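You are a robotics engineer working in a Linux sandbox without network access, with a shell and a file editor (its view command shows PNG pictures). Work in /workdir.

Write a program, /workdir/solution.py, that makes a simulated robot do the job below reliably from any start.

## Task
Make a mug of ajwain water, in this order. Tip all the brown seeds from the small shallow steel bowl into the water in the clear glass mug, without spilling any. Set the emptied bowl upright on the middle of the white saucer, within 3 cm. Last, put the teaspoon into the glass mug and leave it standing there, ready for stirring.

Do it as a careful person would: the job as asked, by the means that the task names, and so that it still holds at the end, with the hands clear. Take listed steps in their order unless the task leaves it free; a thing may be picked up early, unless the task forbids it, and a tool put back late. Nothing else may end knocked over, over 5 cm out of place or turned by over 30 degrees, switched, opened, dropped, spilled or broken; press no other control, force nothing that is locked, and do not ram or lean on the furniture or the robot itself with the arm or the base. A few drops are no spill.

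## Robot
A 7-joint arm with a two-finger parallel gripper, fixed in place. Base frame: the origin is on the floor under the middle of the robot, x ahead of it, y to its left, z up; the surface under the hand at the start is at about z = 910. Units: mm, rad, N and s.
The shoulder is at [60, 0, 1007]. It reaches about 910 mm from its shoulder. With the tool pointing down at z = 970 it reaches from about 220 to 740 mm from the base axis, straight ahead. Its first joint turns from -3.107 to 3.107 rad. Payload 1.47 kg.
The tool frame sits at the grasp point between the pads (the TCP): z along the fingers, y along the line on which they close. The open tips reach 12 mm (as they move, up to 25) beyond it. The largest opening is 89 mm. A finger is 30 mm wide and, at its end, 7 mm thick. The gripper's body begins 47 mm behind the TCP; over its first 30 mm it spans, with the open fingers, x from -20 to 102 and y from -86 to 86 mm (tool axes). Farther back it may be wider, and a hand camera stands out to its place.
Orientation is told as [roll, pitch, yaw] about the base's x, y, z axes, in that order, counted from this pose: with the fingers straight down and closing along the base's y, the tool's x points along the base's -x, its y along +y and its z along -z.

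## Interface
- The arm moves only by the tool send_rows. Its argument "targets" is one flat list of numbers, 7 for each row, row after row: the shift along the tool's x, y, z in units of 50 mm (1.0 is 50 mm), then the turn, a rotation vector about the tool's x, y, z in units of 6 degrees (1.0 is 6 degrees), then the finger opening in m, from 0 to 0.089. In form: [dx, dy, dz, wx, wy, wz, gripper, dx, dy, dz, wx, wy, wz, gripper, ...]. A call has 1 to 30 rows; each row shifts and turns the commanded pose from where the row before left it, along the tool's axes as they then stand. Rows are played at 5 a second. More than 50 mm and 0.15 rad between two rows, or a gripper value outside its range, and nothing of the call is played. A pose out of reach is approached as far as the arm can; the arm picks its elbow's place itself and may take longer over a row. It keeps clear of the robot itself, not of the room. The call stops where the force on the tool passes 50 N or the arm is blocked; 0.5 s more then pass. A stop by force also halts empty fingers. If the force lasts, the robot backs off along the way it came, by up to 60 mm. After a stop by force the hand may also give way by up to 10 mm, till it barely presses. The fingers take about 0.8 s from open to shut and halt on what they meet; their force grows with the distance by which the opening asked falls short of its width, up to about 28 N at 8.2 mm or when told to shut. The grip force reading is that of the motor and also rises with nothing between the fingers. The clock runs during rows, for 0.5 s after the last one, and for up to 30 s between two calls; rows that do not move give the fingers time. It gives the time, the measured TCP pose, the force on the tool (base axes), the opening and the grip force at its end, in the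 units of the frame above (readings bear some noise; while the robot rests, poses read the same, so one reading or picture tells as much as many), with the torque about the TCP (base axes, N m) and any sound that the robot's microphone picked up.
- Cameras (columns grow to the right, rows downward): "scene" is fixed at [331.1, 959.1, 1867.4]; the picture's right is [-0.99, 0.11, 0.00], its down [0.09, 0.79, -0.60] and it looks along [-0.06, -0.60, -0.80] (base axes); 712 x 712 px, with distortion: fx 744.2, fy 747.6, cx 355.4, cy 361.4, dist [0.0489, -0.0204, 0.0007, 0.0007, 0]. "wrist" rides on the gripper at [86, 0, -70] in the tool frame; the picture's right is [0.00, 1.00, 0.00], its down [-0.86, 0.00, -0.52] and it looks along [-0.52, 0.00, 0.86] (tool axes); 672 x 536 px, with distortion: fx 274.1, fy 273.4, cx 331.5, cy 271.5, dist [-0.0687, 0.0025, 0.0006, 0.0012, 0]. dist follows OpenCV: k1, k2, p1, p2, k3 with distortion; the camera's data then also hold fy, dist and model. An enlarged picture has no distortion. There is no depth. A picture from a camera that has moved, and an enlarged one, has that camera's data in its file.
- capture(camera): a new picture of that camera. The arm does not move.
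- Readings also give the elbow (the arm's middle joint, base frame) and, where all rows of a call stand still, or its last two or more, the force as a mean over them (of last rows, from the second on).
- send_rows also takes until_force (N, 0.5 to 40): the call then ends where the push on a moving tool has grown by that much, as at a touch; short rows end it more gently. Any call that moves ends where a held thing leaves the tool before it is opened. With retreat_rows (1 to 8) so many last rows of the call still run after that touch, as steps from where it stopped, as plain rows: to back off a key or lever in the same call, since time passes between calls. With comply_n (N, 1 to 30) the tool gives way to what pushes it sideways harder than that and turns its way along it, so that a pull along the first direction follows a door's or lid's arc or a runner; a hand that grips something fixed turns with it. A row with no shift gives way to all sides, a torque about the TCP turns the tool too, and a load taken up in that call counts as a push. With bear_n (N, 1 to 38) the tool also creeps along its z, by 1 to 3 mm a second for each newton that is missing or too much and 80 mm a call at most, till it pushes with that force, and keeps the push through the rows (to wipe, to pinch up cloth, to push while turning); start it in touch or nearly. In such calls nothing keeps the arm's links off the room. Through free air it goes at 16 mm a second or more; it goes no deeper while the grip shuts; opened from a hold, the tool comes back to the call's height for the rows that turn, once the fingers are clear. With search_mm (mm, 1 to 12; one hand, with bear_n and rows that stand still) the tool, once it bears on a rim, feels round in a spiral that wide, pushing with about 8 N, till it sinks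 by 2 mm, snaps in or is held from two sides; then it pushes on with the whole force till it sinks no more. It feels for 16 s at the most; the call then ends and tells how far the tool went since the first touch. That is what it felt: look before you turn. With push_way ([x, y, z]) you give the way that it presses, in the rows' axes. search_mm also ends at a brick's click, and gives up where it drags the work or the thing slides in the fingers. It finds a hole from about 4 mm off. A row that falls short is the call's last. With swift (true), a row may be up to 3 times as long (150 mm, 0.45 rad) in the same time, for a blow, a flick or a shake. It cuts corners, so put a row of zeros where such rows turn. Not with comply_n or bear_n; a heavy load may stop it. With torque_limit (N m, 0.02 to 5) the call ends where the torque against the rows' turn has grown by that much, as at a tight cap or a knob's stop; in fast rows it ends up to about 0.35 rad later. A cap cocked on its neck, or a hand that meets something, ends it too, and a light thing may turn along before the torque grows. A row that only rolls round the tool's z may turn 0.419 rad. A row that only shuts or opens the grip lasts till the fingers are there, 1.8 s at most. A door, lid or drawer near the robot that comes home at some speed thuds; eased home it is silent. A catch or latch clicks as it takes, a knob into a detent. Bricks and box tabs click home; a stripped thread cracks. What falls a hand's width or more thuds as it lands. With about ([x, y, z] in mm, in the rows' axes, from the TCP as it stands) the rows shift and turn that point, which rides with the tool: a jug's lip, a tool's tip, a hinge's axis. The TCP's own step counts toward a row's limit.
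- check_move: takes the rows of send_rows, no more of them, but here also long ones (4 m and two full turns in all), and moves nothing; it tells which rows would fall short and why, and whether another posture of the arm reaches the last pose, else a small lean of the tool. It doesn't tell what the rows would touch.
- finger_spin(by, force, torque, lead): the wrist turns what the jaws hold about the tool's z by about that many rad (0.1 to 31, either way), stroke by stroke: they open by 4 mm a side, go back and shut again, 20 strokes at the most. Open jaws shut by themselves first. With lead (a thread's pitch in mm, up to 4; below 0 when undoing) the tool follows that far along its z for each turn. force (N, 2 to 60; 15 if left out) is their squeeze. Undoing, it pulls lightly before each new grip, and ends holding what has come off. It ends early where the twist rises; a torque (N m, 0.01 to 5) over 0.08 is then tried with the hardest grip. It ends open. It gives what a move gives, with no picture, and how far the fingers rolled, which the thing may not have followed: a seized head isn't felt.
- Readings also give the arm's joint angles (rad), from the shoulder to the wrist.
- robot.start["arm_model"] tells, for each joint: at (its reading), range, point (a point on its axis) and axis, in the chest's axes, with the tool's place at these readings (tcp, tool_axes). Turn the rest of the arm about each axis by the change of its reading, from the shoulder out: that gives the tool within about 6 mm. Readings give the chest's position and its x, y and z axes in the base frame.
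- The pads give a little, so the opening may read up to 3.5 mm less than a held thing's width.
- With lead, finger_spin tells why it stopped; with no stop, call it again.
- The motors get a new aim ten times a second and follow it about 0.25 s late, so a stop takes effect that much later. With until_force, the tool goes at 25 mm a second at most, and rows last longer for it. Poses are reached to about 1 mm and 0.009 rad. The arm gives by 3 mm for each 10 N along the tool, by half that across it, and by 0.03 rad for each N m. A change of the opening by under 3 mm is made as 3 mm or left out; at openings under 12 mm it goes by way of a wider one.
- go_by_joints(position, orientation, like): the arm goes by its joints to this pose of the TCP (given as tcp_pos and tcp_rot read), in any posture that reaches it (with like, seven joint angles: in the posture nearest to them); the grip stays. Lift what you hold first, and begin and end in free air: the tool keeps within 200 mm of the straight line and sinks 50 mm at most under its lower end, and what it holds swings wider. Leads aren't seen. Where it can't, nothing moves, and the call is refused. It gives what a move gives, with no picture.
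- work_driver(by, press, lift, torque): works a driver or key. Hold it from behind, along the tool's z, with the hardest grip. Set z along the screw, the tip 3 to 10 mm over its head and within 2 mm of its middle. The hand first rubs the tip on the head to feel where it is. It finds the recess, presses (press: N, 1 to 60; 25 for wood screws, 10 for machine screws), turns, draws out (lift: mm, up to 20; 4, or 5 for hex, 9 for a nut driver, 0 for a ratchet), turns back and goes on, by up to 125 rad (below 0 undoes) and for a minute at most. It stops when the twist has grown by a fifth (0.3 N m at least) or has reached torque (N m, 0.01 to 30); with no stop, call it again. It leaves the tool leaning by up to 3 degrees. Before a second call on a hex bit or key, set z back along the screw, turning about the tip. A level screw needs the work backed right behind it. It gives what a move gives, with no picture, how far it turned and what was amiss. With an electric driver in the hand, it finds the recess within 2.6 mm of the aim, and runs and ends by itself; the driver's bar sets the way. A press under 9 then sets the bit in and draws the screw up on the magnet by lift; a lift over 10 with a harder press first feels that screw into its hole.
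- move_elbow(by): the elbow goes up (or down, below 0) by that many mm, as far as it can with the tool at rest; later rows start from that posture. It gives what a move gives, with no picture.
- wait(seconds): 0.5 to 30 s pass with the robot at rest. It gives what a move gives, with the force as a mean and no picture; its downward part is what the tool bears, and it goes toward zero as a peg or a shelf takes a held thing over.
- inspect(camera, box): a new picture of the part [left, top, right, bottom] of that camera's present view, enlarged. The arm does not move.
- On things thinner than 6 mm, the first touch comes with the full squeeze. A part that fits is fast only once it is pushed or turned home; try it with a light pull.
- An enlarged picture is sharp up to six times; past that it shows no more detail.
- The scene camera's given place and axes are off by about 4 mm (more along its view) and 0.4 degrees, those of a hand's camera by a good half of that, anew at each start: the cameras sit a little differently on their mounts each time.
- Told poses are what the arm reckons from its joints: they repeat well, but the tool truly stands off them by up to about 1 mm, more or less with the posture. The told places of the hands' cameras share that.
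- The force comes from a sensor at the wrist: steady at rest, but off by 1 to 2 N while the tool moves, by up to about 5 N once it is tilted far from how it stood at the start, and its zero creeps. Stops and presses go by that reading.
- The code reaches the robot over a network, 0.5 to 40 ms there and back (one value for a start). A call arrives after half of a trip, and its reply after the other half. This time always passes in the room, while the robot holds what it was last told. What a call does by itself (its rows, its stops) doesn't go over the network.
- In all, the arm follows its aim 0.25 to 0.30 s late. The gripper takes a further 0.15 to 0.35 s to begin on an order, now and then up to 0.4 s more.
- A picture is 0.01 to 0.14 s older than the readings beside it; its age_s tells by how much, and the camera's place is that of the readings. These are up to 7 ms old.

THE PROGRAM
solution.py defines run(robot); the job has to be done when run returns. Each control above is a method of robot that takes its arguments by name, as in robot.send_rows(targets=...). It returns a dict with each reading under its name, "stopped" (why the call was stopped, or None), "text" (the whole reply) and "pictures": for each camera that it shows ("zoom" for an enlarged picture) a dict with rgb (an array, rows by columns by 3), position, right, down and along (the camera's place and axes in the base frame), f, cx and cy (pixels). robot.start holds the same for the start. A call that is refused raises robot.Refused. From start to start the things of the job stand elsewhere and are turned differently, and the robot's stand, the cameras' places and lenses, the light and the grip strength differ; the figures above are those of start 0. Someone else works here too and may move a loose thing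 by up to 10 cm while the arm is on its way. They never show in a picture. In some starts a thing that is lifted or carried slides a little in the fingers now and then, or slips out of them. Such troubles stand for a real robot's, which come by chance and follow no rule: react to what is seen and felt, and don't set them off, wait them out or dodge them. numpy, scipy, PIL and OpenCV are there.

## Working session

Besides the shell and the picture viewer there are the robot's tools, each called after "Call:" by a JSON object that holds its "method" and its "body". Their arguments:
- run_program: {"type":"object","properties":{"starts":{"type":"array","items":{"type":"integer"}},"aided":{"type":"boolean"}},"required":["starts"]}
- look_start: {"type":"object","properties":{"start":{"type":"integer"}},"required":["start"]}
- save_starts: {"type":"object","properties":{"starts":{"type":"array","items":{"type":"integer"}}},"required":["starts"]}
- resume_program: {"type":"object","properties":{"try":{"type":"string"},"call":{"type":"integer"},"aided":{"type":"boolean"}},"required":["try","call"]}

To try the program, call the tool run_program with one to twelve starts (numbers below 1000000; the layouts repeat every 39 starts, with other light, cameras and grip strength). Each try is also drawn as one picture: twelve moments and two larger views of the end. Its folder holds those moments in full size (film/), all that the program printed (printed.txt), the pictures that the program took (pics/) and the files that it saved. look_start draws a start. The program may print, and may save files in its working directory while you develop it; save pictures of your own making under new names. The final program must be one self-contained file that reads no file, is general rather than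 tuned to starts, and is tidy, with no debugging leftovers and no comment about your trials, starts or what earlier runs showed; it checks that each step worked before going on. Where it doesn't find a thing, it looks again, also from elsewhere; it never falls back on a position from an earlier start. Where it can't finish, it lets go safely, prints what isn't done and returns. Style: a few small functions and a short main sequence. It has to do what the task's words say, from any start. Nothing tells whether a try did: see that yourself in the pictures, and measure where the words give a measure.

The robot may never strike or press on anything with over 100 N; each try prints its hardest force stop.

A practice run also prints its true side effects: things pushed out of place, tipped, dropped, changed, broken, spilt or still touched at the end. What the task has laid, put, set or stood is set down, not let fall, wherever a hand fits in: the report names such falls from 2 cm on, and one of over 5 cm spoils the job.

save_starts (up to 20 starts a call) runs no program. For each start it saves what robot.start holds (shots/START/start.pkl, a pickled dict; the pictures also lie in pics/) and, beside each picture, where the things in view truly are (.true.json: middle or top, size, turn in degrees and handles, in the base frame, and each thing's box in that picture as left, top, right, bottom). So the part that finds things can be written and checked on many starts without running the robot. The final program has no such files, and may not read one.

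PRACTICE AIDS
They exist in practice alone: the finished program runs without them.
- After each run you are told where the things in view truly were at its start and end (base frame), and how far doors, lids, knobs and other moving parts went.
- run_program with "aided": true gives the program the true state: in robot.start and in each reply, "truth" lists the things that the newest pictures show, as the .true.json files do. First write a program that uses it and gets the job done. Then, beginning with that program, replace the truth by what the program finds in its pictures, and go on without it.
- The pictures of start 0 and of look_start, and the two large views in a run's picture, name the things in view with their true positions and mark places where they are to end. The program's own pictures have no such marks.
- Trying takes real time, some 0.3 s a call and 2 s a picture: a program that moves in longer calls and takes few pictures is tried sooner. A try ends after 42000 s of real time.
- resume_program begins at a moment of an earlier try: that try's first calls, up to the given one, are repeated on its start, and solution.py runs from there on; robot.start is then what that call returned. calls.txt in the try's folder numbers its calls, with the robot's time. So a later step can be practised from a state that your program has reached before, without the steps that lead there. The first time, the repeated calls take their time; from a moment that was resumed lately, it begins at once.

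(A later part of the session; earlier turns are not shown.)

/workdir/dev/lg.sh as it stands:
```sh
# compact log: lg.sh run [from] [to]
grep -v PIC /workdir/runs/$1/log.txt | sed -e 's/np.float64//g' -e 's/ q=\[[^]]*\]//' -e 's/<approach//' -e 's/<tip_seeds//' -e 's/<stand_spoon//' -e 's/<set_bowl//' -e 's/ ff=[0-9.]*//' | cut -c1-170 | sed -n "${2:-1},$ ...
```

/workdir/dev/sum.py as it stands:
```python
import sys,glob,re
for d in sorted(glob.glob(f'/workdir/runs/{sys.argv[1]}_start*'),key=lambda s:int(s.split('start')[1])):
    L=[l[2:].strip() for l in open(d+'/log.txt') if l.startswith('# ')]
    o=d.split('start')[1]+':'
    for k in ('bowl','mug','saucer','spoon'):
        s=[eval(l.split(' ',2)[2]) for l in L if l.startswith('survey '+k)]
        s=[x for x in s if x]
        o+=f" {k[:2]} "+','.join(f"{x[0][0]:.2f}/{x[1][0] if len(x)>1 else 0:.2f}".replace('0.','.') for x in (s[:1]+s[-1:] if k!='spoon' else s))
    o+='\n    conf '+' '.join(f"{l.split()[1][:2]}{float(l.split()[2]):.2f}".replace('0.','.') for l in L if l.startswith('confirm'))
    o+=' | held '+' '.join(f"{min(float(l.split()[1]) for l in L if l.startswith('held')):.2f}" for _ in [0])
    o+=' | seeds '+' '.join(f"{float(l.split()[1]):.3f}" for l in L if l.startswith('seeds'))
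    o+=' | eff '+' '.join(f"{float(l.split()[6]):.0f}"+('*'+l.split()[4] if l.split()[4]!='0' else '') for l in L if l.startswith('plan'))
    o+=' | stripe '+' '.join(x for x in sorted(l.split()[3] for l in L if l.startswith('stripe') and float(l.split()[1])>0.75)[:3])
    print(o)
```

Call:
{"method": "run_program", "body": {"starts": [48,55,50,51,52,53,54,56,57,58], "aided": true}}

```text
start 48: the program ran to its end; ended at 263 s after 176 calls; force stops 0; side effects: none; picture: runs/016_start48/film.png
truly, at the start (base frame, mm): seed bowl middle [356.0, 202.0, 929.0], turned 13.0 degrees; glass mug middle [516.0, 434.0, 955.0], turned -61.0 degrees; saucer middle [69.0, 535.0, 920.0], turned -112.0 degrees; teaspoon middle [614.0, 268.0, 918.0], turned -34.0 degrees; glass mug top [509.0, 447.0, 919.0], turned -61.0 degrees
truly, at the end (base frame, mm): seed bowl middle [72.0, 536.0, 936.0], turned 105.0 degrees; glass mug middle [516.0, 434.0, 955.0], turned -61.0 degrees; saucer middle [69.0, 535.0, 920.0], turned -112.0 degrees; teaspoon middle [511.0, 462.0, 978.0], turned -92.0 degrees; glass mug top [509.0, 447.0, 919.0], turned -61.0 degrees; steel tumbler middle [746.0, 209.0, 957.0], turned -45.0 degrees
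truly, parts that move: kettle switch turns from 0 (shut) to 14 (open) degrees: 0 at the start, 0 to 0 on the way, 0 at the end; grinder dial turns from 0 (shut) to 144 (open) degrees: 0 at the start, 0 to 0 on the way, 0 at the end; kitchen scale tare button slides from 0 (shut) to 2 (open) mm: -0 at the start, -0 to -0 on the way, -0 at the end; kettle lid turns from 0 (shut) to 82 (open) degrees: -0 at the start, -0 to -0 on the way, -0 at the end
# SL Trouble: stand_spoon it slipped out of the fingers

start 55: the program ran to its end; ended at 196 s after 128 calls; force stops 0; side effects: none; picture: runs/016_start55/film.png
truly, at the start (base frame, mm): seed bowl middle [711.0, 403.0, 929.0], turned -151.0 degrees; glass mug middle [507.0, 637.0, 955.0], turned -136.0 degrees; saucer middle [280.0, 595.0, 920.0], turned -134.0 degrees; teaspoon middle [557.0, 317.0, 918.0], turned 163.0 degrees; glass mug top [518.0, 647.0, 919.0], turned -136.0 degrees
truly, at the end (base frame, mm): seed bowl middle [282.0, 591.0, 936.0], turned -127.0 degrees; glass mug middle [507.0, 637.0, 955.0], turned -136.0 degrees; saucer middle [280.0, 595.0, 920.0], turned -134.0 degrees; teaspoon middle [527.0, 660.0, 978.0], turned -135.0 degrees; glass mug top [518.0, 647.0, 919.0], turned -136.0 degrees
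truly, parts that move: kettle switch turns from 0 (shut) to 14 (open) degrees: 0 at the start, 0 to 0 on the way, 0 at the end; kettle lid turns from 0 (shut) to 82 (open) degrees: -0 at the start, -0 to -0 on the way, -0 at the end; grinder dial turns from 0 (shut) to 144 (open) degrees: 0 at the start, 0 to 0 on the way, 0 at the end; kitchen scale tare button slides from 0 (shut) to 2 (open) mm: -0 at the start, -0 to -0 on the way, -0 at the end

start 50: the program ran to its end; ended at 585 s after 353 calls; force stops 0; side effects: none; picture: runs/016_start50/film.png
truly, at the start (base frame, mm): seed bowl middle [358.0, 539.0, 929.0], turned 100.0 degrees; glass mug middle [418.0, 233.0, 955.0], turned 167.0 degrees; saucer middle [83.0, 482.0, 920.0], turned 130.0 degrees; teaspoon middle [508.0, 328.0, 918.0], turned -19.0 degrees
truly, at the end (base frame, mm): seed bowl middle [81.0, 482.0, 936.0], turned 70.0 degrees; glass mug middle [418.0, 233.0, 955.0], turned 167.0 degrees; saucer middle [83.0, 482.0, 920.0], turned 130.0 degrees; teaspoon middle [420.0, 237.0, 978.0], turned -42.0 degrees; glass mug top [433.0, 229.0, 919.0], turned 167.0 degrees; steel tumbler middle [711.0, 244.0, 957.0], turned -45.0 degrees
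truly, parts that move: kettle switch turns from 0 (shut) to 14 (open) degrees: 0 at the start, 0 to 0 on the way, 0 at the end; grinder dial turns from 0 (shut) to 144 (open) degrees: 0 at the start, 0 to 0 on the way, 0 at the end; kettle lid turns from 0 (shut) to 82 (open) degrees: -0 at the start, -0 to -0 on the way, -0 at the end; kitchen scale tare button slides from 0 (shut) to 2 (open) mm: -0 at the start, -0 to -0 on the way, -0 at the end
# SL Trouble: stand_spoon the arm fell short of its aim
# SL Trouble: stand_spoon there is no free way to the spoon
# SL Trouble: stand_spoon there is no free way to the spoon
# SL Trouble: stand_spoon there is no free way to the spoon
# SL Trouble: stand_spoon there is no free way to the spoon
# SL Trouble: stand_spoon there is no free way to the spoon
# SL Trouble: stand_spoon there is no free way to the spoon
# SL Trouble: stand_spoon there is no free way to the spoon
# Not done stand_spoon

start 51: the program ran to its end; ended at 193 s after 128 calls; force stops 0; side effects: none; picture: runs/016_start51/film.png
truly, at the start (base frame, mm): seed bowl middle [408.0, 203.0, 929.0], turned 80.0 degrees; glass mug middle [389.0, 574.0, 955.0], turned -82.0 degrees; saucer middle [252.0, 446.0, 920.0], turned 60.0 degrees; teaspoon middle [337.0, 266.0, 918.0], turned -136.0 degrees
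truly, at the end (base frame, mm): seed bowl middle [251.0, 447.0, 936.0], turned 111.0 degrees; glass mug middle [389.0, 574.0, 955.0], turned -82.0 degrees; saucer middle [252.0, 446.0, 920.0], turned 60.0 degrees; teaspoon middle [402.0, 589.0, 978.0], turned 178.0 degrees; steel tumbler middle [711.0, 244.0, 957.0], turned -45.0 degrees
truly, parts that move: kettle switch turns from 0 (shut) to 14 (open) degrees: 0 at the start, 0 to 0 on the way, 0 at the end; grinder dial turns from 0 (shut) to 144 (open) degrees: 0 at the start, 0 to 0 on the way, 0 at the end; kettle lid turns from 0 (shut) to 82 (open) degrees: -0 at the start, -0 to -0 on the way, -0 at the end; kitchen scale tare button slides from 0 (shut) to 2 (open) mm: -0 at the start, -0 to -0 on the way, -0 at the end

start 52: the program ran to its end; ended at 209 s after 130 calls; force stops 0; side effects: none; picture: runs/016_start52/film.png
truly, at the start (base frame, mm): seed bowl middle [721.0, -32.0, 929.0], turned 38.0 degrees; glass mug middle [586.0, 122.0, 955.0], turned 66.0 degrees; saucer middle [356.0, 148.0, 920.0], turned -160.0 degrees; teaspoon middle [448.0, -361.0, 918.0], turned 22.0 degrees; glass mug top [580.0, 108.0, 919.0], turned 66.0 degrees
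truly, at the end (base frame, mm): seed bowl middle [356.0, 152.0, 936.0], turned -110.0 degrees; glass mug middle [586.0, 122.0, 955.0], turned 66.0 degrees; saucer middle [356.0, 148.0, 920.0], turned -160.0 degrees; teaspoon middle [595.0, 109.0, 978.0], turned -176.0 degrees; glass mug top [580.0, 108.0, 919.0], turned 66.0 degrees
truly, parts that move: grinder dial turns from 0 (shut) to 144 (open) degrees: 0 at the start, 0 to 0 on the way, 0 at the end; kettle switch turns from 0 (shut) to 14 (open) degrees: 0 at the start, 0 to 0 on the way, 0 at the end; kettle lid turns from 0 (shut) to 82 (open) degrees: -0 at the start, -0 to -0 on the way, -0 at the end; left counter cupboard door turns from 0 (shut) to 108 (open) degrees: 0 at the start, 0 to 0 on the way, 0 at the end; narrow unit drawer slides from 0 (shut) to 475 (open) mm: 0 at the start, 0 to 0 on the way, 0 at the end; induction plate heat dial turns from 210 (shut) to 0 (open) degrees: 210 at the start, 210 to 210 on the way, 210 at the end

start 53: the program ran to its end; ended at 204 s after 143 calls; force stops 0; side effects: none; picture: runs/016_start53/film.png
truly, at the start (base frame, mm): seed bowl middle [655.0, 393.0, 929.0], turned -155.0 degrees; glass mug middle [399.0, 388.0, 955.0], turned -149.0 degrees; saucer middle [186.0, 475.0, 920.0], turned -104.0 degrees; teaspoon middle [670.0, 215.0, 918.0], turned -28.0 degrees
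truly, at the end (base frame, mm): seed bowl middle [182.0, 474.0, 936.0], turned -137.0 degrees; glass mug middle [399.0, 388.0, 955.0], turned -149.0 degrees; saucer middle [186.0, 475.0, 920.0], turned -104.0 degrees; teaspoon middle [410.0, 411.0, 978.0], turned -85.0 degrees; glass mug top [411.0, 396.0, 919.0], turned -149.0 degrees
truly, parts that move: kettle switch turns from 0 (shut) to 14 (open) degrees: 0 at the start, 0 to 0 on the way, 0 at the end; grinder dial turns from 0 (shut) to 144 (open) degrees: 0 at the start, 0 to 0 on the way, 0 at the end; kettle lid turns from 0 (shut) to 82 (open) degrees: -0 at the start, -0 to -0 on the way, -0 at the end

start 54: the program ran to its end; ended at 196 s after 129 calls; force stops 0; side effects: none; picture: runs/016_start54/film.png
truly, at the start (base frame, mm): seed bowl middle [573.0, 441.0, 929.0], turned -171.0 degrees; glass mug middle [335.0, 276.0, 955.0], turned 160.0 degrees; saucer middle [165.0, 462.0, 920.0], turned 146.0 degrees; teaspoon middle [568.0, 168.0, 918.0], turned -149.0 degrees
truly, at the end (base frame, mm): seed bowl middle [165.0, 462.0, 936.0], turned -109.0 degrees; glass mug middle [335.0, 276.0, 955.0], turned 160.0 degrees; saucer middle [165.0, 462.0, 920.0], turned 145.0 degrees; teaspoon middle [334.0, 269.0, 978.0], turned 2.0 degrees; steel tumbler middle [675.0, 279.0, 957.0], turned -45.0 degrees
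truly, parts that move: kettle switch turns from 0 (shut) to 14 (open) degrees: 0 at the start, 0 to 0 on the way, 0 at the end; kettle lid turns from 0 (shut) to 82 (open) degrees: -0 at the start, -0 to -0 on the way, -0 at the end; grinder dial turns from 0 (shut) to 144 (open) degrees: 0 at the start, 0 to 0 on the way, 0 at the end; kitchen scale tare button slides from 0 (shut) to 2 (open) mm: -0 at the start, -0 to -0 on the way, -0 at the end; left counter cupboard door turns from 0 (shut) to 108 (open) degrees: 0 at the start, 0 to 0 on the way, 0 at the end; narrow unit drawer slides from 0 (shut) to 475 (open) mm: 0 at the start, 0 to 0 on the way, 0 at the end; induction plate heat dial turns from 210 (shut) to 0 (open) degrees: 210 at the start, 210 to 210 on the way, 210 at the end

start 56: the program ran to its end; ended at 201 s after 128 calls; force stops 0; side effects: none; picture: runs/016_start56/film.png
truly, at the start (base frame, mm): seed bowl middle [457.0, -55.0, 929.0], turned 94.0 degrees; glass mug middle [718.0, -77.0, 955.0], turned 75.0 degrees; saucer middle [377.0, 166.0, 920.0], turned 133.0 degrees; teaspoon middle [571.0, -180.0, 918.0], turned 41.0 degrees; glass mug top [714.0, -91.0, 919.0], turned 75.0 degrees; steel tumbler middle [625.0, -330.0, 957.0], turned -90.0 degrees
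truly, at the end (base frame, mm): seed bowl middle [376.0, 165.0, 936.0], turned 95.0 degrees; glass mug middle [718.0, -77.0, 955.0], turned 75.0 degrees; saucer middle [377.0, 166.0, 920.0], turned 133.0 degrees; teaspoon middle [726.0, -101.0, 978.0], turned 132.0 degrees
truly, parts that move: grinder dial turns from 0 (shut) to 144 (open) degrees: 0 at the start, 0 to 0 on the way, 0 at the end; kettle switch turns from 0 (shut) to 14 (open) degrees: 0 at the start, 0 to 0 on the way, 0 at the end; kettle lid turns from 0 (shut) to 82 (open) degrees: -0 at the start, -0 to -0 on the way, -0 at the end

start 57: the program ran to its end; ended at 193 s after 128 calls; force stops 0; side effects: none; picture: runs/016_start57/film.png
truly, at the start (base frame, mm): seed bowl middle [489.0, 248.0, 929.0], turned 68.0 degrees; glass mug middle [292.0, 169.0, 955.0], turned 121.0 degrees; saucer middle [358.0, 411.0, 920.0], turned 17.0 degrees; teaspoon middle [489.0, 88.0, 918.0], turned 115.0 degrees; glass mug top [300.0, 156.0, 919.0], turned 121.0 degrees
truly, at the end (base frame, mm): seed bowl middle [354.0, 408.0, 936.0], turned 7.0 degrees; glass mug middle [292.0, 169.0, 955.0], turned 121.0 degrees; saucer middle [358.0, 411.0, 920.0], turned 17.0 degrees; teaspoon middle [285.0, 157.0, 978.0], turned -10.0 degrees; steel tumbler middle [711.0, 174.0, 957.0], turned -45.0 degrees
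truly, parts that move: kettle switch turns from 0 (shut) to 14 (open) degrees: 0 at the start, 0 to 0 on the way, 0 at the end; grinder dial turns from 0 (shut) to 144 (open) degrees: 0 at the start, 0 to 0 on the way, 0 at the end; kettle lid turns from 0 (shut) to 82 (open) degrees: -0 at the start, -0 to -0 on the way, -0 at the end

start 58: the program ran to its end; ended at 197 s after 129 calls; force stops 0; side effects: none; picture: runs/016_start58/film.png
truly, at the start (base frame, mm): seed bowl middle [327.0, 291.0, 929.0], turned -101.0 degrees; glass mug middle [453.0, 496.0, 955.0], turned -67.0 degrees; saucer middle [93.0, 624.0, 920.0], turned 176.0 degrees; teaspoon middle [542.0, 142.0, 918.0], turned 69.0 degrees; glass mug top [447.0, 509.0, 919.0], turned -67.0 degrees
truly, at the end (base frame, mm): seed bowl middle [91.0, 624.0, 936.0], turned -68.0 degrees; glass mug middle [453.0, 496.0, 955.0], turned -67.0 degrees; saucer middle [93.0, 624.0, 920.0], turned 176.0 degrees; teaspoon middle [456.0, 521.0, 978.0], turned -133.0 degrees; glass mug top [447.0, 509.0, 919.0], turned -67.0 degrees
truly, parts that move: kettle switch turns from 0 (shut) to 14 (open) degrees: 0 at the start, 0 to 0 on the way, 0 at the end; grinder dial turns from 0 (shut) to 144 (open) degrees: 0 at the start, 0 to 0 on the way, 0 at the end; kettle lid turns from 0 (shut) to 82 (open) degrees: -0 at the start, -0 to -0 on the way, -0 at the end; kitchen scale tare button slides from 0 (shut) to 2 (open) mm: -0 at the start, -0 to -0 on the way, -0 at the end; top drawer slides from 0 (shut) to 475 (open) mm: 0 at the start, 0 to 0 on the way, 0 at the end; right counter cupboard door turns from 0 (shut) to 108 (open) degrees: 0 at the start, 0 to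 0 on the way, 0 at the end
```

```bash
cd /workdir; python3 dev/sum.py 016 | cut -c1-260; grep -v PIC runs/016_start50/log.txt | grep -B7 -A8 'fell short' | sed -e 's/ F=.*w=/ w=/' -e 's/ ff=[0-9.]*//'| cut -c1-260; grep "check:" runs/016_start5[1-9]/log.txt | cut -c1-220 | head; for r in 016_start48 016_start50 016_start54 016_start55; do echo $r $(awk '/t=/{match($0,/t=[0-9.]*/);t=substr($0,RSTART+2,RLENGTH-2);match($0,/w=[0-9.]*/);w=substr($0,RSTART+2,RLENGTH-2)} /^# held/{gsub(/[][]/," ");printf "%s:%s,%s(w%s) ",t,$6,$7,w}' runs/$r/log.txt);  grep -o " bowl=[^ ]* [^ ]* [^ ]*" runs/$r/log.txt | sed 's/.*,//' | head -9 | tr '\n' ' '; echo; done
```

```text
48: bo 1.05/.63,1.00/.58 mu 1.01/.66,.81/.66 sa 1.10/.00,1.19/.00 sp 1.04/.68,1.13/.68,.68/.62
    conf bo.91 bo1.06 mu1.40 mu1.15 sa1.10 sa1.11 bo1.03 sa1.09 sp1.06 sp1.00 sp1.05 sp1.10 sp1.01 sp1.04 mu.70 mu1.05 | held 0.84 | seeds 0.072 0.004 | eff 10 7 6 18 19 37 | stripe 0.25 0.28 0.32
50: bo 1.04/.62,1.01/.62 mu 1.19/.00,.88/.71 sa 1.08/.00,1.17/.00 sp 1.02/.69,.73/.61,.79/.58,.73/.60,.78/.65,.77/.61,.76/.61,.82/.61
    conf bo1.08 bo1.08 mu1.26 mu1.26 sa1.10 sa1.05 bo.92 sa1.10 sp1.08 sp1.07 sp1.07 mu1.06 mu1.18 | held 0.69 | seeds 0.041 0.002 | eff 10 6 6 101 39 | stripe 
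51: bo 1.06/.55,1.02/.56 mu .91/.61,.66/.54 sa 1.10/.40,1.18/.00 sp 1.03/.68,.68/.56
    conf bo1.09 bo1.06 mu1.13 mu1.06 sa1.10 sa1.10 bo.99 sa1.10 sp1.00 sp.75 sp.76 mu.61 mu.68 | held 0.82 | seeds 0.096 0.014 | eff 16 11 8 22 35 | stripe 0.3 0.32 0.33
52: bo 1.03/.61,1.08/.58 mu 1.01/.38,.83/.86 sa 1.07/.51,1.17/.54 sp 1.07/.65,.67/.00
    conf bo1.03 bo1.02 mu1.28 mu1.04 sa1.10 sa1.09 bo.98 sa1.09 sp.97 sp1.00 sp1.03 mu.76 mu.90 | held 0.72 | seeds 0.085 0.007 | eff 11 7 6 16 38 | stripe 0.19 0.2 0.22
53: bo 1.05/.00,1.05/.49 mu 1.07/.00,.87/.61 sa 1.09/.00,1.19/.00 sp 1.00/.67,.70/.58
    conf bo1.08 bo1.09 mu1.20 mu.92 sa1.10 sa1.10 bo1.00 sa1.10 sp1.09 sp.27 sp1.14 sp1.12 sp1.07 mu.92 mu.94 | held 0.86 | seeds 0.128 0.023 | eff 10 7 8 16 0 0 15 37 | stripe 0.27 0.3 0.3
54: bo 1.04/.67,1.04/.65 mu 1.25/.00,1.22/.68 sa 1.10/.34,1.20/.36 sp .96/.62,.61/.61
    conf bo1.07 bo1.07 mu1.14 mu.82 sa1.11 sa1.10 bo1.02 sa1.10 sp1.00 sp1.06 sp1.05 mu.99 mu1.13 | held 0.85 | seeds 0.043 0.005 | eff 10 7 7 28 38 | stripe 0.1 0.22 0.3
55: bo 1.05/.44,1.00/.47 mu .96/.00,.65/.70 sa 1.10/.00,1.19/.29 sp .95/.63,.57/.00
    conf bo1.04 bo1.09 mu1.23 mu.90 sa1.06 sa.90 bo.92 sa1.10 sp1.00 sp1.12 sp1.13 mu.98 mu1.09 | held 0.59 | seeds 0.117 0.001 | eff 9 14 8 24 48 | stripe 0.32
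56: bo 1.06/.57,1.06/.54 mu .96/.60,.78/.73 sa 1.07/.53,1.18/.54 sp 1.01/.66,.67/.63
    conf bo1.07 bo1.07 mu1.24 mu1.01 sa1.07 sa1.10 bo1.02 sa1.10 sp1.06 sp1.04 sp1.07 mu.85 mu.98 | held 0.79 | seeds 0.162 0.011 | eff 10 9 7 17 39 | stripe 0.01 0.18 0.22
57: bo 1.05/.55,1.06/.55 mu 1.19/.39,.93/.61 sa 1.10/.53,1.19/.54 sp 1.07/.68,.69/.66
    conf bo.99 bo1.04 mu1.33 mu1.34 sa1.10 sa1.10 bo1.01 sa1.10 sp1.08 sp1.10 sp1.16 mu.95 mu.99 | held 0.69 | seeds 0.145 0.008 | eff 11 6 7 17 38 | stripe 0.16 0.22 0.58
58: bo 1.04/.45,1.02/.45 mu 1.01/.71,.82/.57 sa 1.10/.34,1.20/.30 sp .98/.59,.59/.55
    conf bo1.08 bo1.07 mu1.10 mu.85 sa1.10 sa1.10 bo.93 sa1.10 sp1.00 sp.96 sp.96 mu.80 mu1.24 | held 0.71 | seeds 0.041 -0.000 | eff 12 9 6 17 38 | stripe 0.09 0.17 0.23
90 lower_spoon<stand_spoon t=133.2 p=[432.7, 223.6, 1115.5] w=8.1 q=[0.05, 0.22, 0.04, 1.6, 0.84, 2.0, 0.96] 
91 lower_spoon<stand_spoon t=138.5 p=[433.1, 223.9, 1019.6] w=8.1 q=[0.07, 0.28, 0.04, 1.77, 0.78, 1.83, 0.8] 
92 set_grip<release<lower_spoon<stand_spoon t=140.2 p=[433.1, 223.9, 1019.5] w=17.6 q=[0.07, 0.28, 0.04, 1.77, 0.78, 1.83, 0.8] 
93 release<lower_spoon<stand_spoon t=141.5 p=[461.4, 195.5, 1041.4] w=17.6 q=[0.02, 0.35, 0.02, 1.61, 0.77, 1.94, 0.82] 
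94 withdraw<lower_spoon<stand_spoon t=142.8 p=[460.6, 195.9, 1091.7] w=27.7 q=[0.01, 0.33, 0.02, 1.52, 0.8, 2.03, 0.91] 
95 withdraw<lower_spoon<stand_spoon t=144.4 p=[458.4, 193.3, 1247.9] w=27.7 q=[-0.04, 0.41, 0.06, 1.0, 1.0, 2.32, 1.3] 
97 travel<survey<stand_spoon t=148.8 p=[450.6, 185.4, 1247.7] w=88.8 q=[0.06, 0.68, 0.13, 0.35, 0.74, 2.54, 1.28] ['out of reach, approached as far as the arm can: row 8 (row 8: the arm is stretched; short by 1.0 mm and 0.052 ']
# SL Trouble: stand_spoon the arm fell short of its aim
98 set_grip<release<free_hand t=150.9 p=[450.7, 185.3, 1247.5] w=17.6 q=[0.06, 0.68, 0.13, 0.35, 0.74, 2.54, 1.28] 
99 release<free_hand t=151.6 p=[451.3, 184.3, 1247.4] w=17.6 q=[0.06, 0.68, 0.13, 0.36, 0.74, 2.54, 1.28] ['out of reach, approached as far as the arm can: row 1 (row 1: the arm is stretched; short by 10.0 mm and 0.0 r']
100 withdraw<free_hand t=152.3 p=[450.9, 184.2, 1248.3] w=17.6 q=[0.06, 0.67, 0.14, 0.36, 0.74, 2.54, 1.28] ['out of reach, approached as far as the arm can: row 1 (row 1: the arm is stretched; short by 12.0 mm and 0.0 r']
101 withdraw<free_hand t=153.3 p=[450.6, 183.5, 1249.2] w=17.6 q=[0.05, 0.67, 0.17, 0.36, 0.72, 2.53, 1.28] 
104 raise_elbow<survey t=161.2 p=[419.7, 146.7, 1249.1] w=88.8 q=[-0.06, -0.79, 0.25, 2.17, 0.36, 1.03, -0.28] ['out of reach, approached as far as the arm can: row 1']
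# survey bowl [(1.01, 78, 482), (0.65, 854, 250)]
# survey mug [(0.92, 434, 228), (0.69, 100, 466)]
# survey saucer [(1.17, 84, 482)]
016_start48 69.4:4.,0.0(w6.7) 74.5:6.3,0.0(w6.7) 75.6:6.3,0.0(w6.7) 87.8:6.,0.0(w6.5) 94.1:8.3,0.0(w6.5) 95.6:8.3,0.0(w6.5)
0 0 2 46 56 46 1 1 0 
016_start50 75.3:4.3,0.0(w6.7) 81.9:1.7,0.0(w6.7) 83.0:2.3,0.0(w6.7) 94.9:2.,0.0(w6.7) 100.2:2.,0.0(w6.7) 101.7:2.3,0.0(w6.7)
0 0 2 47 57 47 2 2 0 
016_start54 70.2:2.3,0.0(w7.6) 75.0:0.3,0.0(w7.6) 76.1:0.3,0.0(w7.6) 88.3:0.3,0.0(w7.6) 92.4:0.3,0.0(w7.6) 93.9:0.3,0.0(w7.6)
0 0 3 48 58 48 3 3 0 
016_start55 78.7:-4.6,12.0(w7.6) 83.7:-4.7,8.0(w7.6) 85.0:-4.6,12.0(w7.6) 97.4:-4.6,12.0(w7.6) 101.2:-4.6,12.0(w7.6) 102.7:-4.6,12.0(w7.6)
0 0 9 42 54 42 3 3 0 
```

```bash
cd /workdir; ls; ls dev; wc -l dev/p_*.py; cat dev/p_motion.py
```

```text
dev
pics
runs
shots
solution.py
start0
base.py
build.sh
data.py
ev.py
evmap.py
kitchen.py
lg.sh
maps.pkl
mkmaps.py
mont.py
p_log.py
p_map.py
p_motion.py
p_task.py
p_task0.py
p_vision.py
probe1.py
probe2.py
probe3.py
probe4.py
probe5.py
probe6.py
show.py
study.py
sum.py
sweep.py
tumblers.pkl
v1.py
v2.py
   44 dev/p_log.py
   64 dev/p_map.py
  193 dev/p_motion.py
  353 dev/p_task.py
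  193 dev/p_task0.py
  163 dev/p_vision.py
 1010 total
"""Ajwain water: tip the seeds into the mug, set the bowl on the saucer, stand the spoon in the mug.

Units are mm, rad and N. A pose is a 4 x 4 matrix in the base frame; most helpers take stacks of them.
"""
from contextlib import suppress
from itertools import product

import cv2
import numpy as np
from scipy import fft, ndimage, optimize
from scipy.spatial.transform import Rotation

COUNTER, HIGH = 910.0, 1250.0
X, Y, Z = np.eye(3)
DOWN = np.diag([1.0, -1.0, -1.0, 1.0])
CAMERA = np.array([86.0, 0.0, -70.0])
TIP = 25.0
OPEN, AJAR, LOOSE, SHUT = 0.089, 0.028, 0.018, 0.0
inv, deg = np.linalg.inv, np.radians


class Trouble(Exception):
    """A step did not work."""


# ---------------------------------------------------------------- poses

def shift(vector):
    vector = np.asarray(vector, float)
    pose = np.tile(np.eye(4), vector.shape[:-1] + (1, 1))
    pose[..., :3, 3] = vector
    return pose


def lifted(pose, height):
    return shift(np.multiply.outer(height, Z)) @ pose


def turn(axis, angle=1.0):
    vector = np.asarray(angle, float)[..., None] * axis
    pose = shift(0 * vector)
    pose[..., :3, :3] = Rotation.from_rotvec(vector.reshape(-1, 3)).as_matrix().reshape(vector.shape + (3,))
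    return pose


def rotvec(pose):
    return Rotation.from_matrix(pose[..., :3, :3].reshape(-1, 3, 3)).as_rotvec().reshape(pose.shape[:-2] + (3,))


def place(pose):
    return pose[..., :3, 3]


def apply(pose, points):
    return points @ np.swapaxes(pose[..., :3, :3], -1, -2) + place(pose)[..., None, :]


def gap(a, b):
    """Distance and angle between two poses."""
    step = inv(a) @ b
    return np.linalg.norm(place(step), axis=-1), np.linalg.norm(rotvec(step), axis=-1)


def split(pose, twist):
    """Place, heading and lean of a tool pose; the heading lies within half a turn of bearing + twist."""
    upright = pose @ DOWN
    heading = np.arctan2(upright[..., 1, 0] - upright[..., 0, 1], upright[..., 0, 0] + upright[..., 1, 1])
    middle = np.arctan2(pose[..., 1, 3], pose[..., 0, 3]) + twist
    heading = middle + (heading - middle + np.pi) % (2 * np.pi) - np.pi
    return np.concatenate([place(pose), heading[..., None], rotvec(turn(Z, -heading) @ upright)], -1)


def join(parts):
    return shift(parts[..., :3]) @ turn(Z, parts[..., 3]) @ turn(parts[..., 4:]) @ DOWN


def fill_in(start, goals, step, swing):
    """Poses from start through the goals, at most step mm and swing rad apart."""
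    path = []
    for goal in goals:
        distance, angle = gap(start, goal)
        count = int(max(distance / step, angle / swing)) + 1
        share = np.arange(1, count + 1)[:, None] / count
        path += list(shift(share * (place(goal) - place(start))) @ start @ turn(share * rotvec(inv(start) @ goal)))
        start = goal
    return path


# ---------------------------------------------------------------- the arm

class Arm:
    """Sends rows, and keeps the commanded pose, the grip and the last readings."""

    def __init__(self, robot):
        self.robot, self.model = robot, robot.start["arm_model"]
        self.grip, self.holding, self.pose = OPEN, False, np.eye(4)
        self.read(robot.start, None)

    def read(self, reply, aim):
        self.reply, self.joints = reply, np.array(reply["joint angles"])
        roll, pitch, yaw = reply["tcp_rot"]
        self.measured = shift(reply["tcp_pos"]) @ turn(Z, yaw) @ turn(Y, pitch) @ turn(X, roll) @ turn(Y, np.pi)
        arrived = aim is not None and np.all(np.array(gap(aim, self.measured)) < (3.0, 0.025))
        self.pose = aim if arrived else self.measured
        return arrived

    def rows(self, path):
        steps = inv([self.pose, *path[:-1]]) @ path
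        return np.c_[place(steps) / 50, rotvec(steps) / deg(6), np.full(len(path), self.grip)].ravel().tolist()

    def move(self, *goals, step=35.0, swing=0.12, touch=None):
        """Goes through the goals. With touch (N) it stops at a contact, and tells whether there was one."""
        path = fill_in(self.pose, goals, step, swing)
        for first in range(0, len(path), 30):
            part = path[first:first + 30]
            reply = self.robot.send_rows(targets=self.rows(part), **({"until_force": touch} if touch else {}))
            self.read(reply, None if reply["stopped"] else part[-1])
            if self.holding and reply["width"] < 1.5:
                self.holding = False
                raise Trouble("it slipped out of the fingers")
            if reply["stopped"] and touch:
                return True
            if reply["stopped"] or gap(part[-1], self.measured)[0] > 8:
                raise Trouble(reply["stopped"] or "the arm fell short of its aim")
        return False

    def set_grip(self, opening):
        self.grip, self.holding = opening, False
        self.move(*[self.pose] * 4)

    def arc(self, goals, count):
        """Straight ways to the goals on which the wrist never winds through its stop."""
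        start, ends = split(self.pose, -self.joints[6]), split(goals, 0.0)[..., None, :]
        share = (1 - np.cos(np.linspace(0, np.pi, count + 1)[1:, None])) / 2
        return join(start + share * (ends - start))

    def travel(self, goal, step=40.0):
        distance, angle = np.sum(gap(*(lambda way: (way[:-1], way[1:]))(self.arc(goal, 20))), axis=1)
        self.move(*self.arc(goal, int(1.6 * max(distance / step, angle / 0.14)) + 2), step=48, swing=0.148)

    def withdraw(self):
        """Takes the hand up and inward, as far as it will go, without turning it."""
        with suppress(Trouble):
            self.move(lifted(self.pose, 50), step=15)
        x, y, z = place(self.pose)
        inward = min(500 / np.hypot(x, y), 1) - 1
        with suppress(Trouble):
            self.move(shift([inward * x, inward * y, HIGH - z]) @ self.pose)

    def raise_elbow(self):
        self.read(self.robot.move_elbow(by=200), self.pose)

    def back_along(self, path):
        """Returns to the start of a path from wherever on it the tool is."""
        distance, angle = gap(self.pose, path)
        with suppress(Trouble):
            self.move(*path[np.argmin(distance + 100 * angle)::-1], swing=0.14)

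    def chain(self, joints):
        """Tool poses, and the points and axes of the joints, for a stack of joint angles."""
        chest = np.array(self.robot.start["chest position"])
        pose, points, axes = shift(np.tile(chest, (len(joints), 1))), [], []
        for angle, at, point, axis in zip(joints.T, *(np.array(self.model[k]) for k in ("at", "point", "axis"))):
            points.append(pose[:, :3, :3] @ point + place(pose))
            axes.append(pose[:, :3, :3] @ axis)
            pose = pose @ shift(point) @ turn(axis, angle - at) @ shift(-point)
        tool = shift(self.model["tcp"])
        tool[:3, :3] = np.transpose(self.model["tool_axes"])
        return pose @ tool, np.stack(points, 1), np.stack(axes, 1)

    def strain(self, paths):
        """For each path: how far it takes the arm from an easy posture, and where the wrist goes."""
        joints, cost, wrists = np.tile(self.joints, (len(paths), 1)), 0, []
        low, high = np.transpose(self.model["range"]) + [[0, 0, 0, 0.65, 0, 0, -0.3], [0, 0, 0, -0.2, 0, 0, 0.3]]
        for goal in np.swapaxes(paths, 0, 1):
            before = joints
            for _ in range(4):
                tool, points, axes = self.chain(joints)
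                error = np.c_[(place(goal) - place(tool)) / 300, rotvec(goal @ inv(tool))]
                slope = np.concatenate([np.cross(axes, place(tool)[:, None] - points) / 300, axes], -1)
                square = np.swapaxes(slope, 1, 2) @ slope + 0.002 * np.eye(6)
                joints = joints + np.clip((slope @ np.linalg.solve(square, error[..., None]))[..., 0], -0.4, 0.4)
            room, change = np.minimum(joints - low, high - joints), np.abs(joints - before)
            cost += 5000 * np.sum(error ** 2, axis=1) + 20 * np.sum(np.maximum(0.45 - room, 0) ** 2, axis=1)
            cost += np.sum(change[:, :6] ** 2, axis=1) + 0.3 * change[:, 6]
            wrists.append(points[:, 5])
        return cost, np.stack(wrists, 1)

    def can_follow(self, path):
        try:
            return "would fall short" not in self.robot.check_move(targets=self.rows(path))
        except self.robot.Refused:
            return False
```

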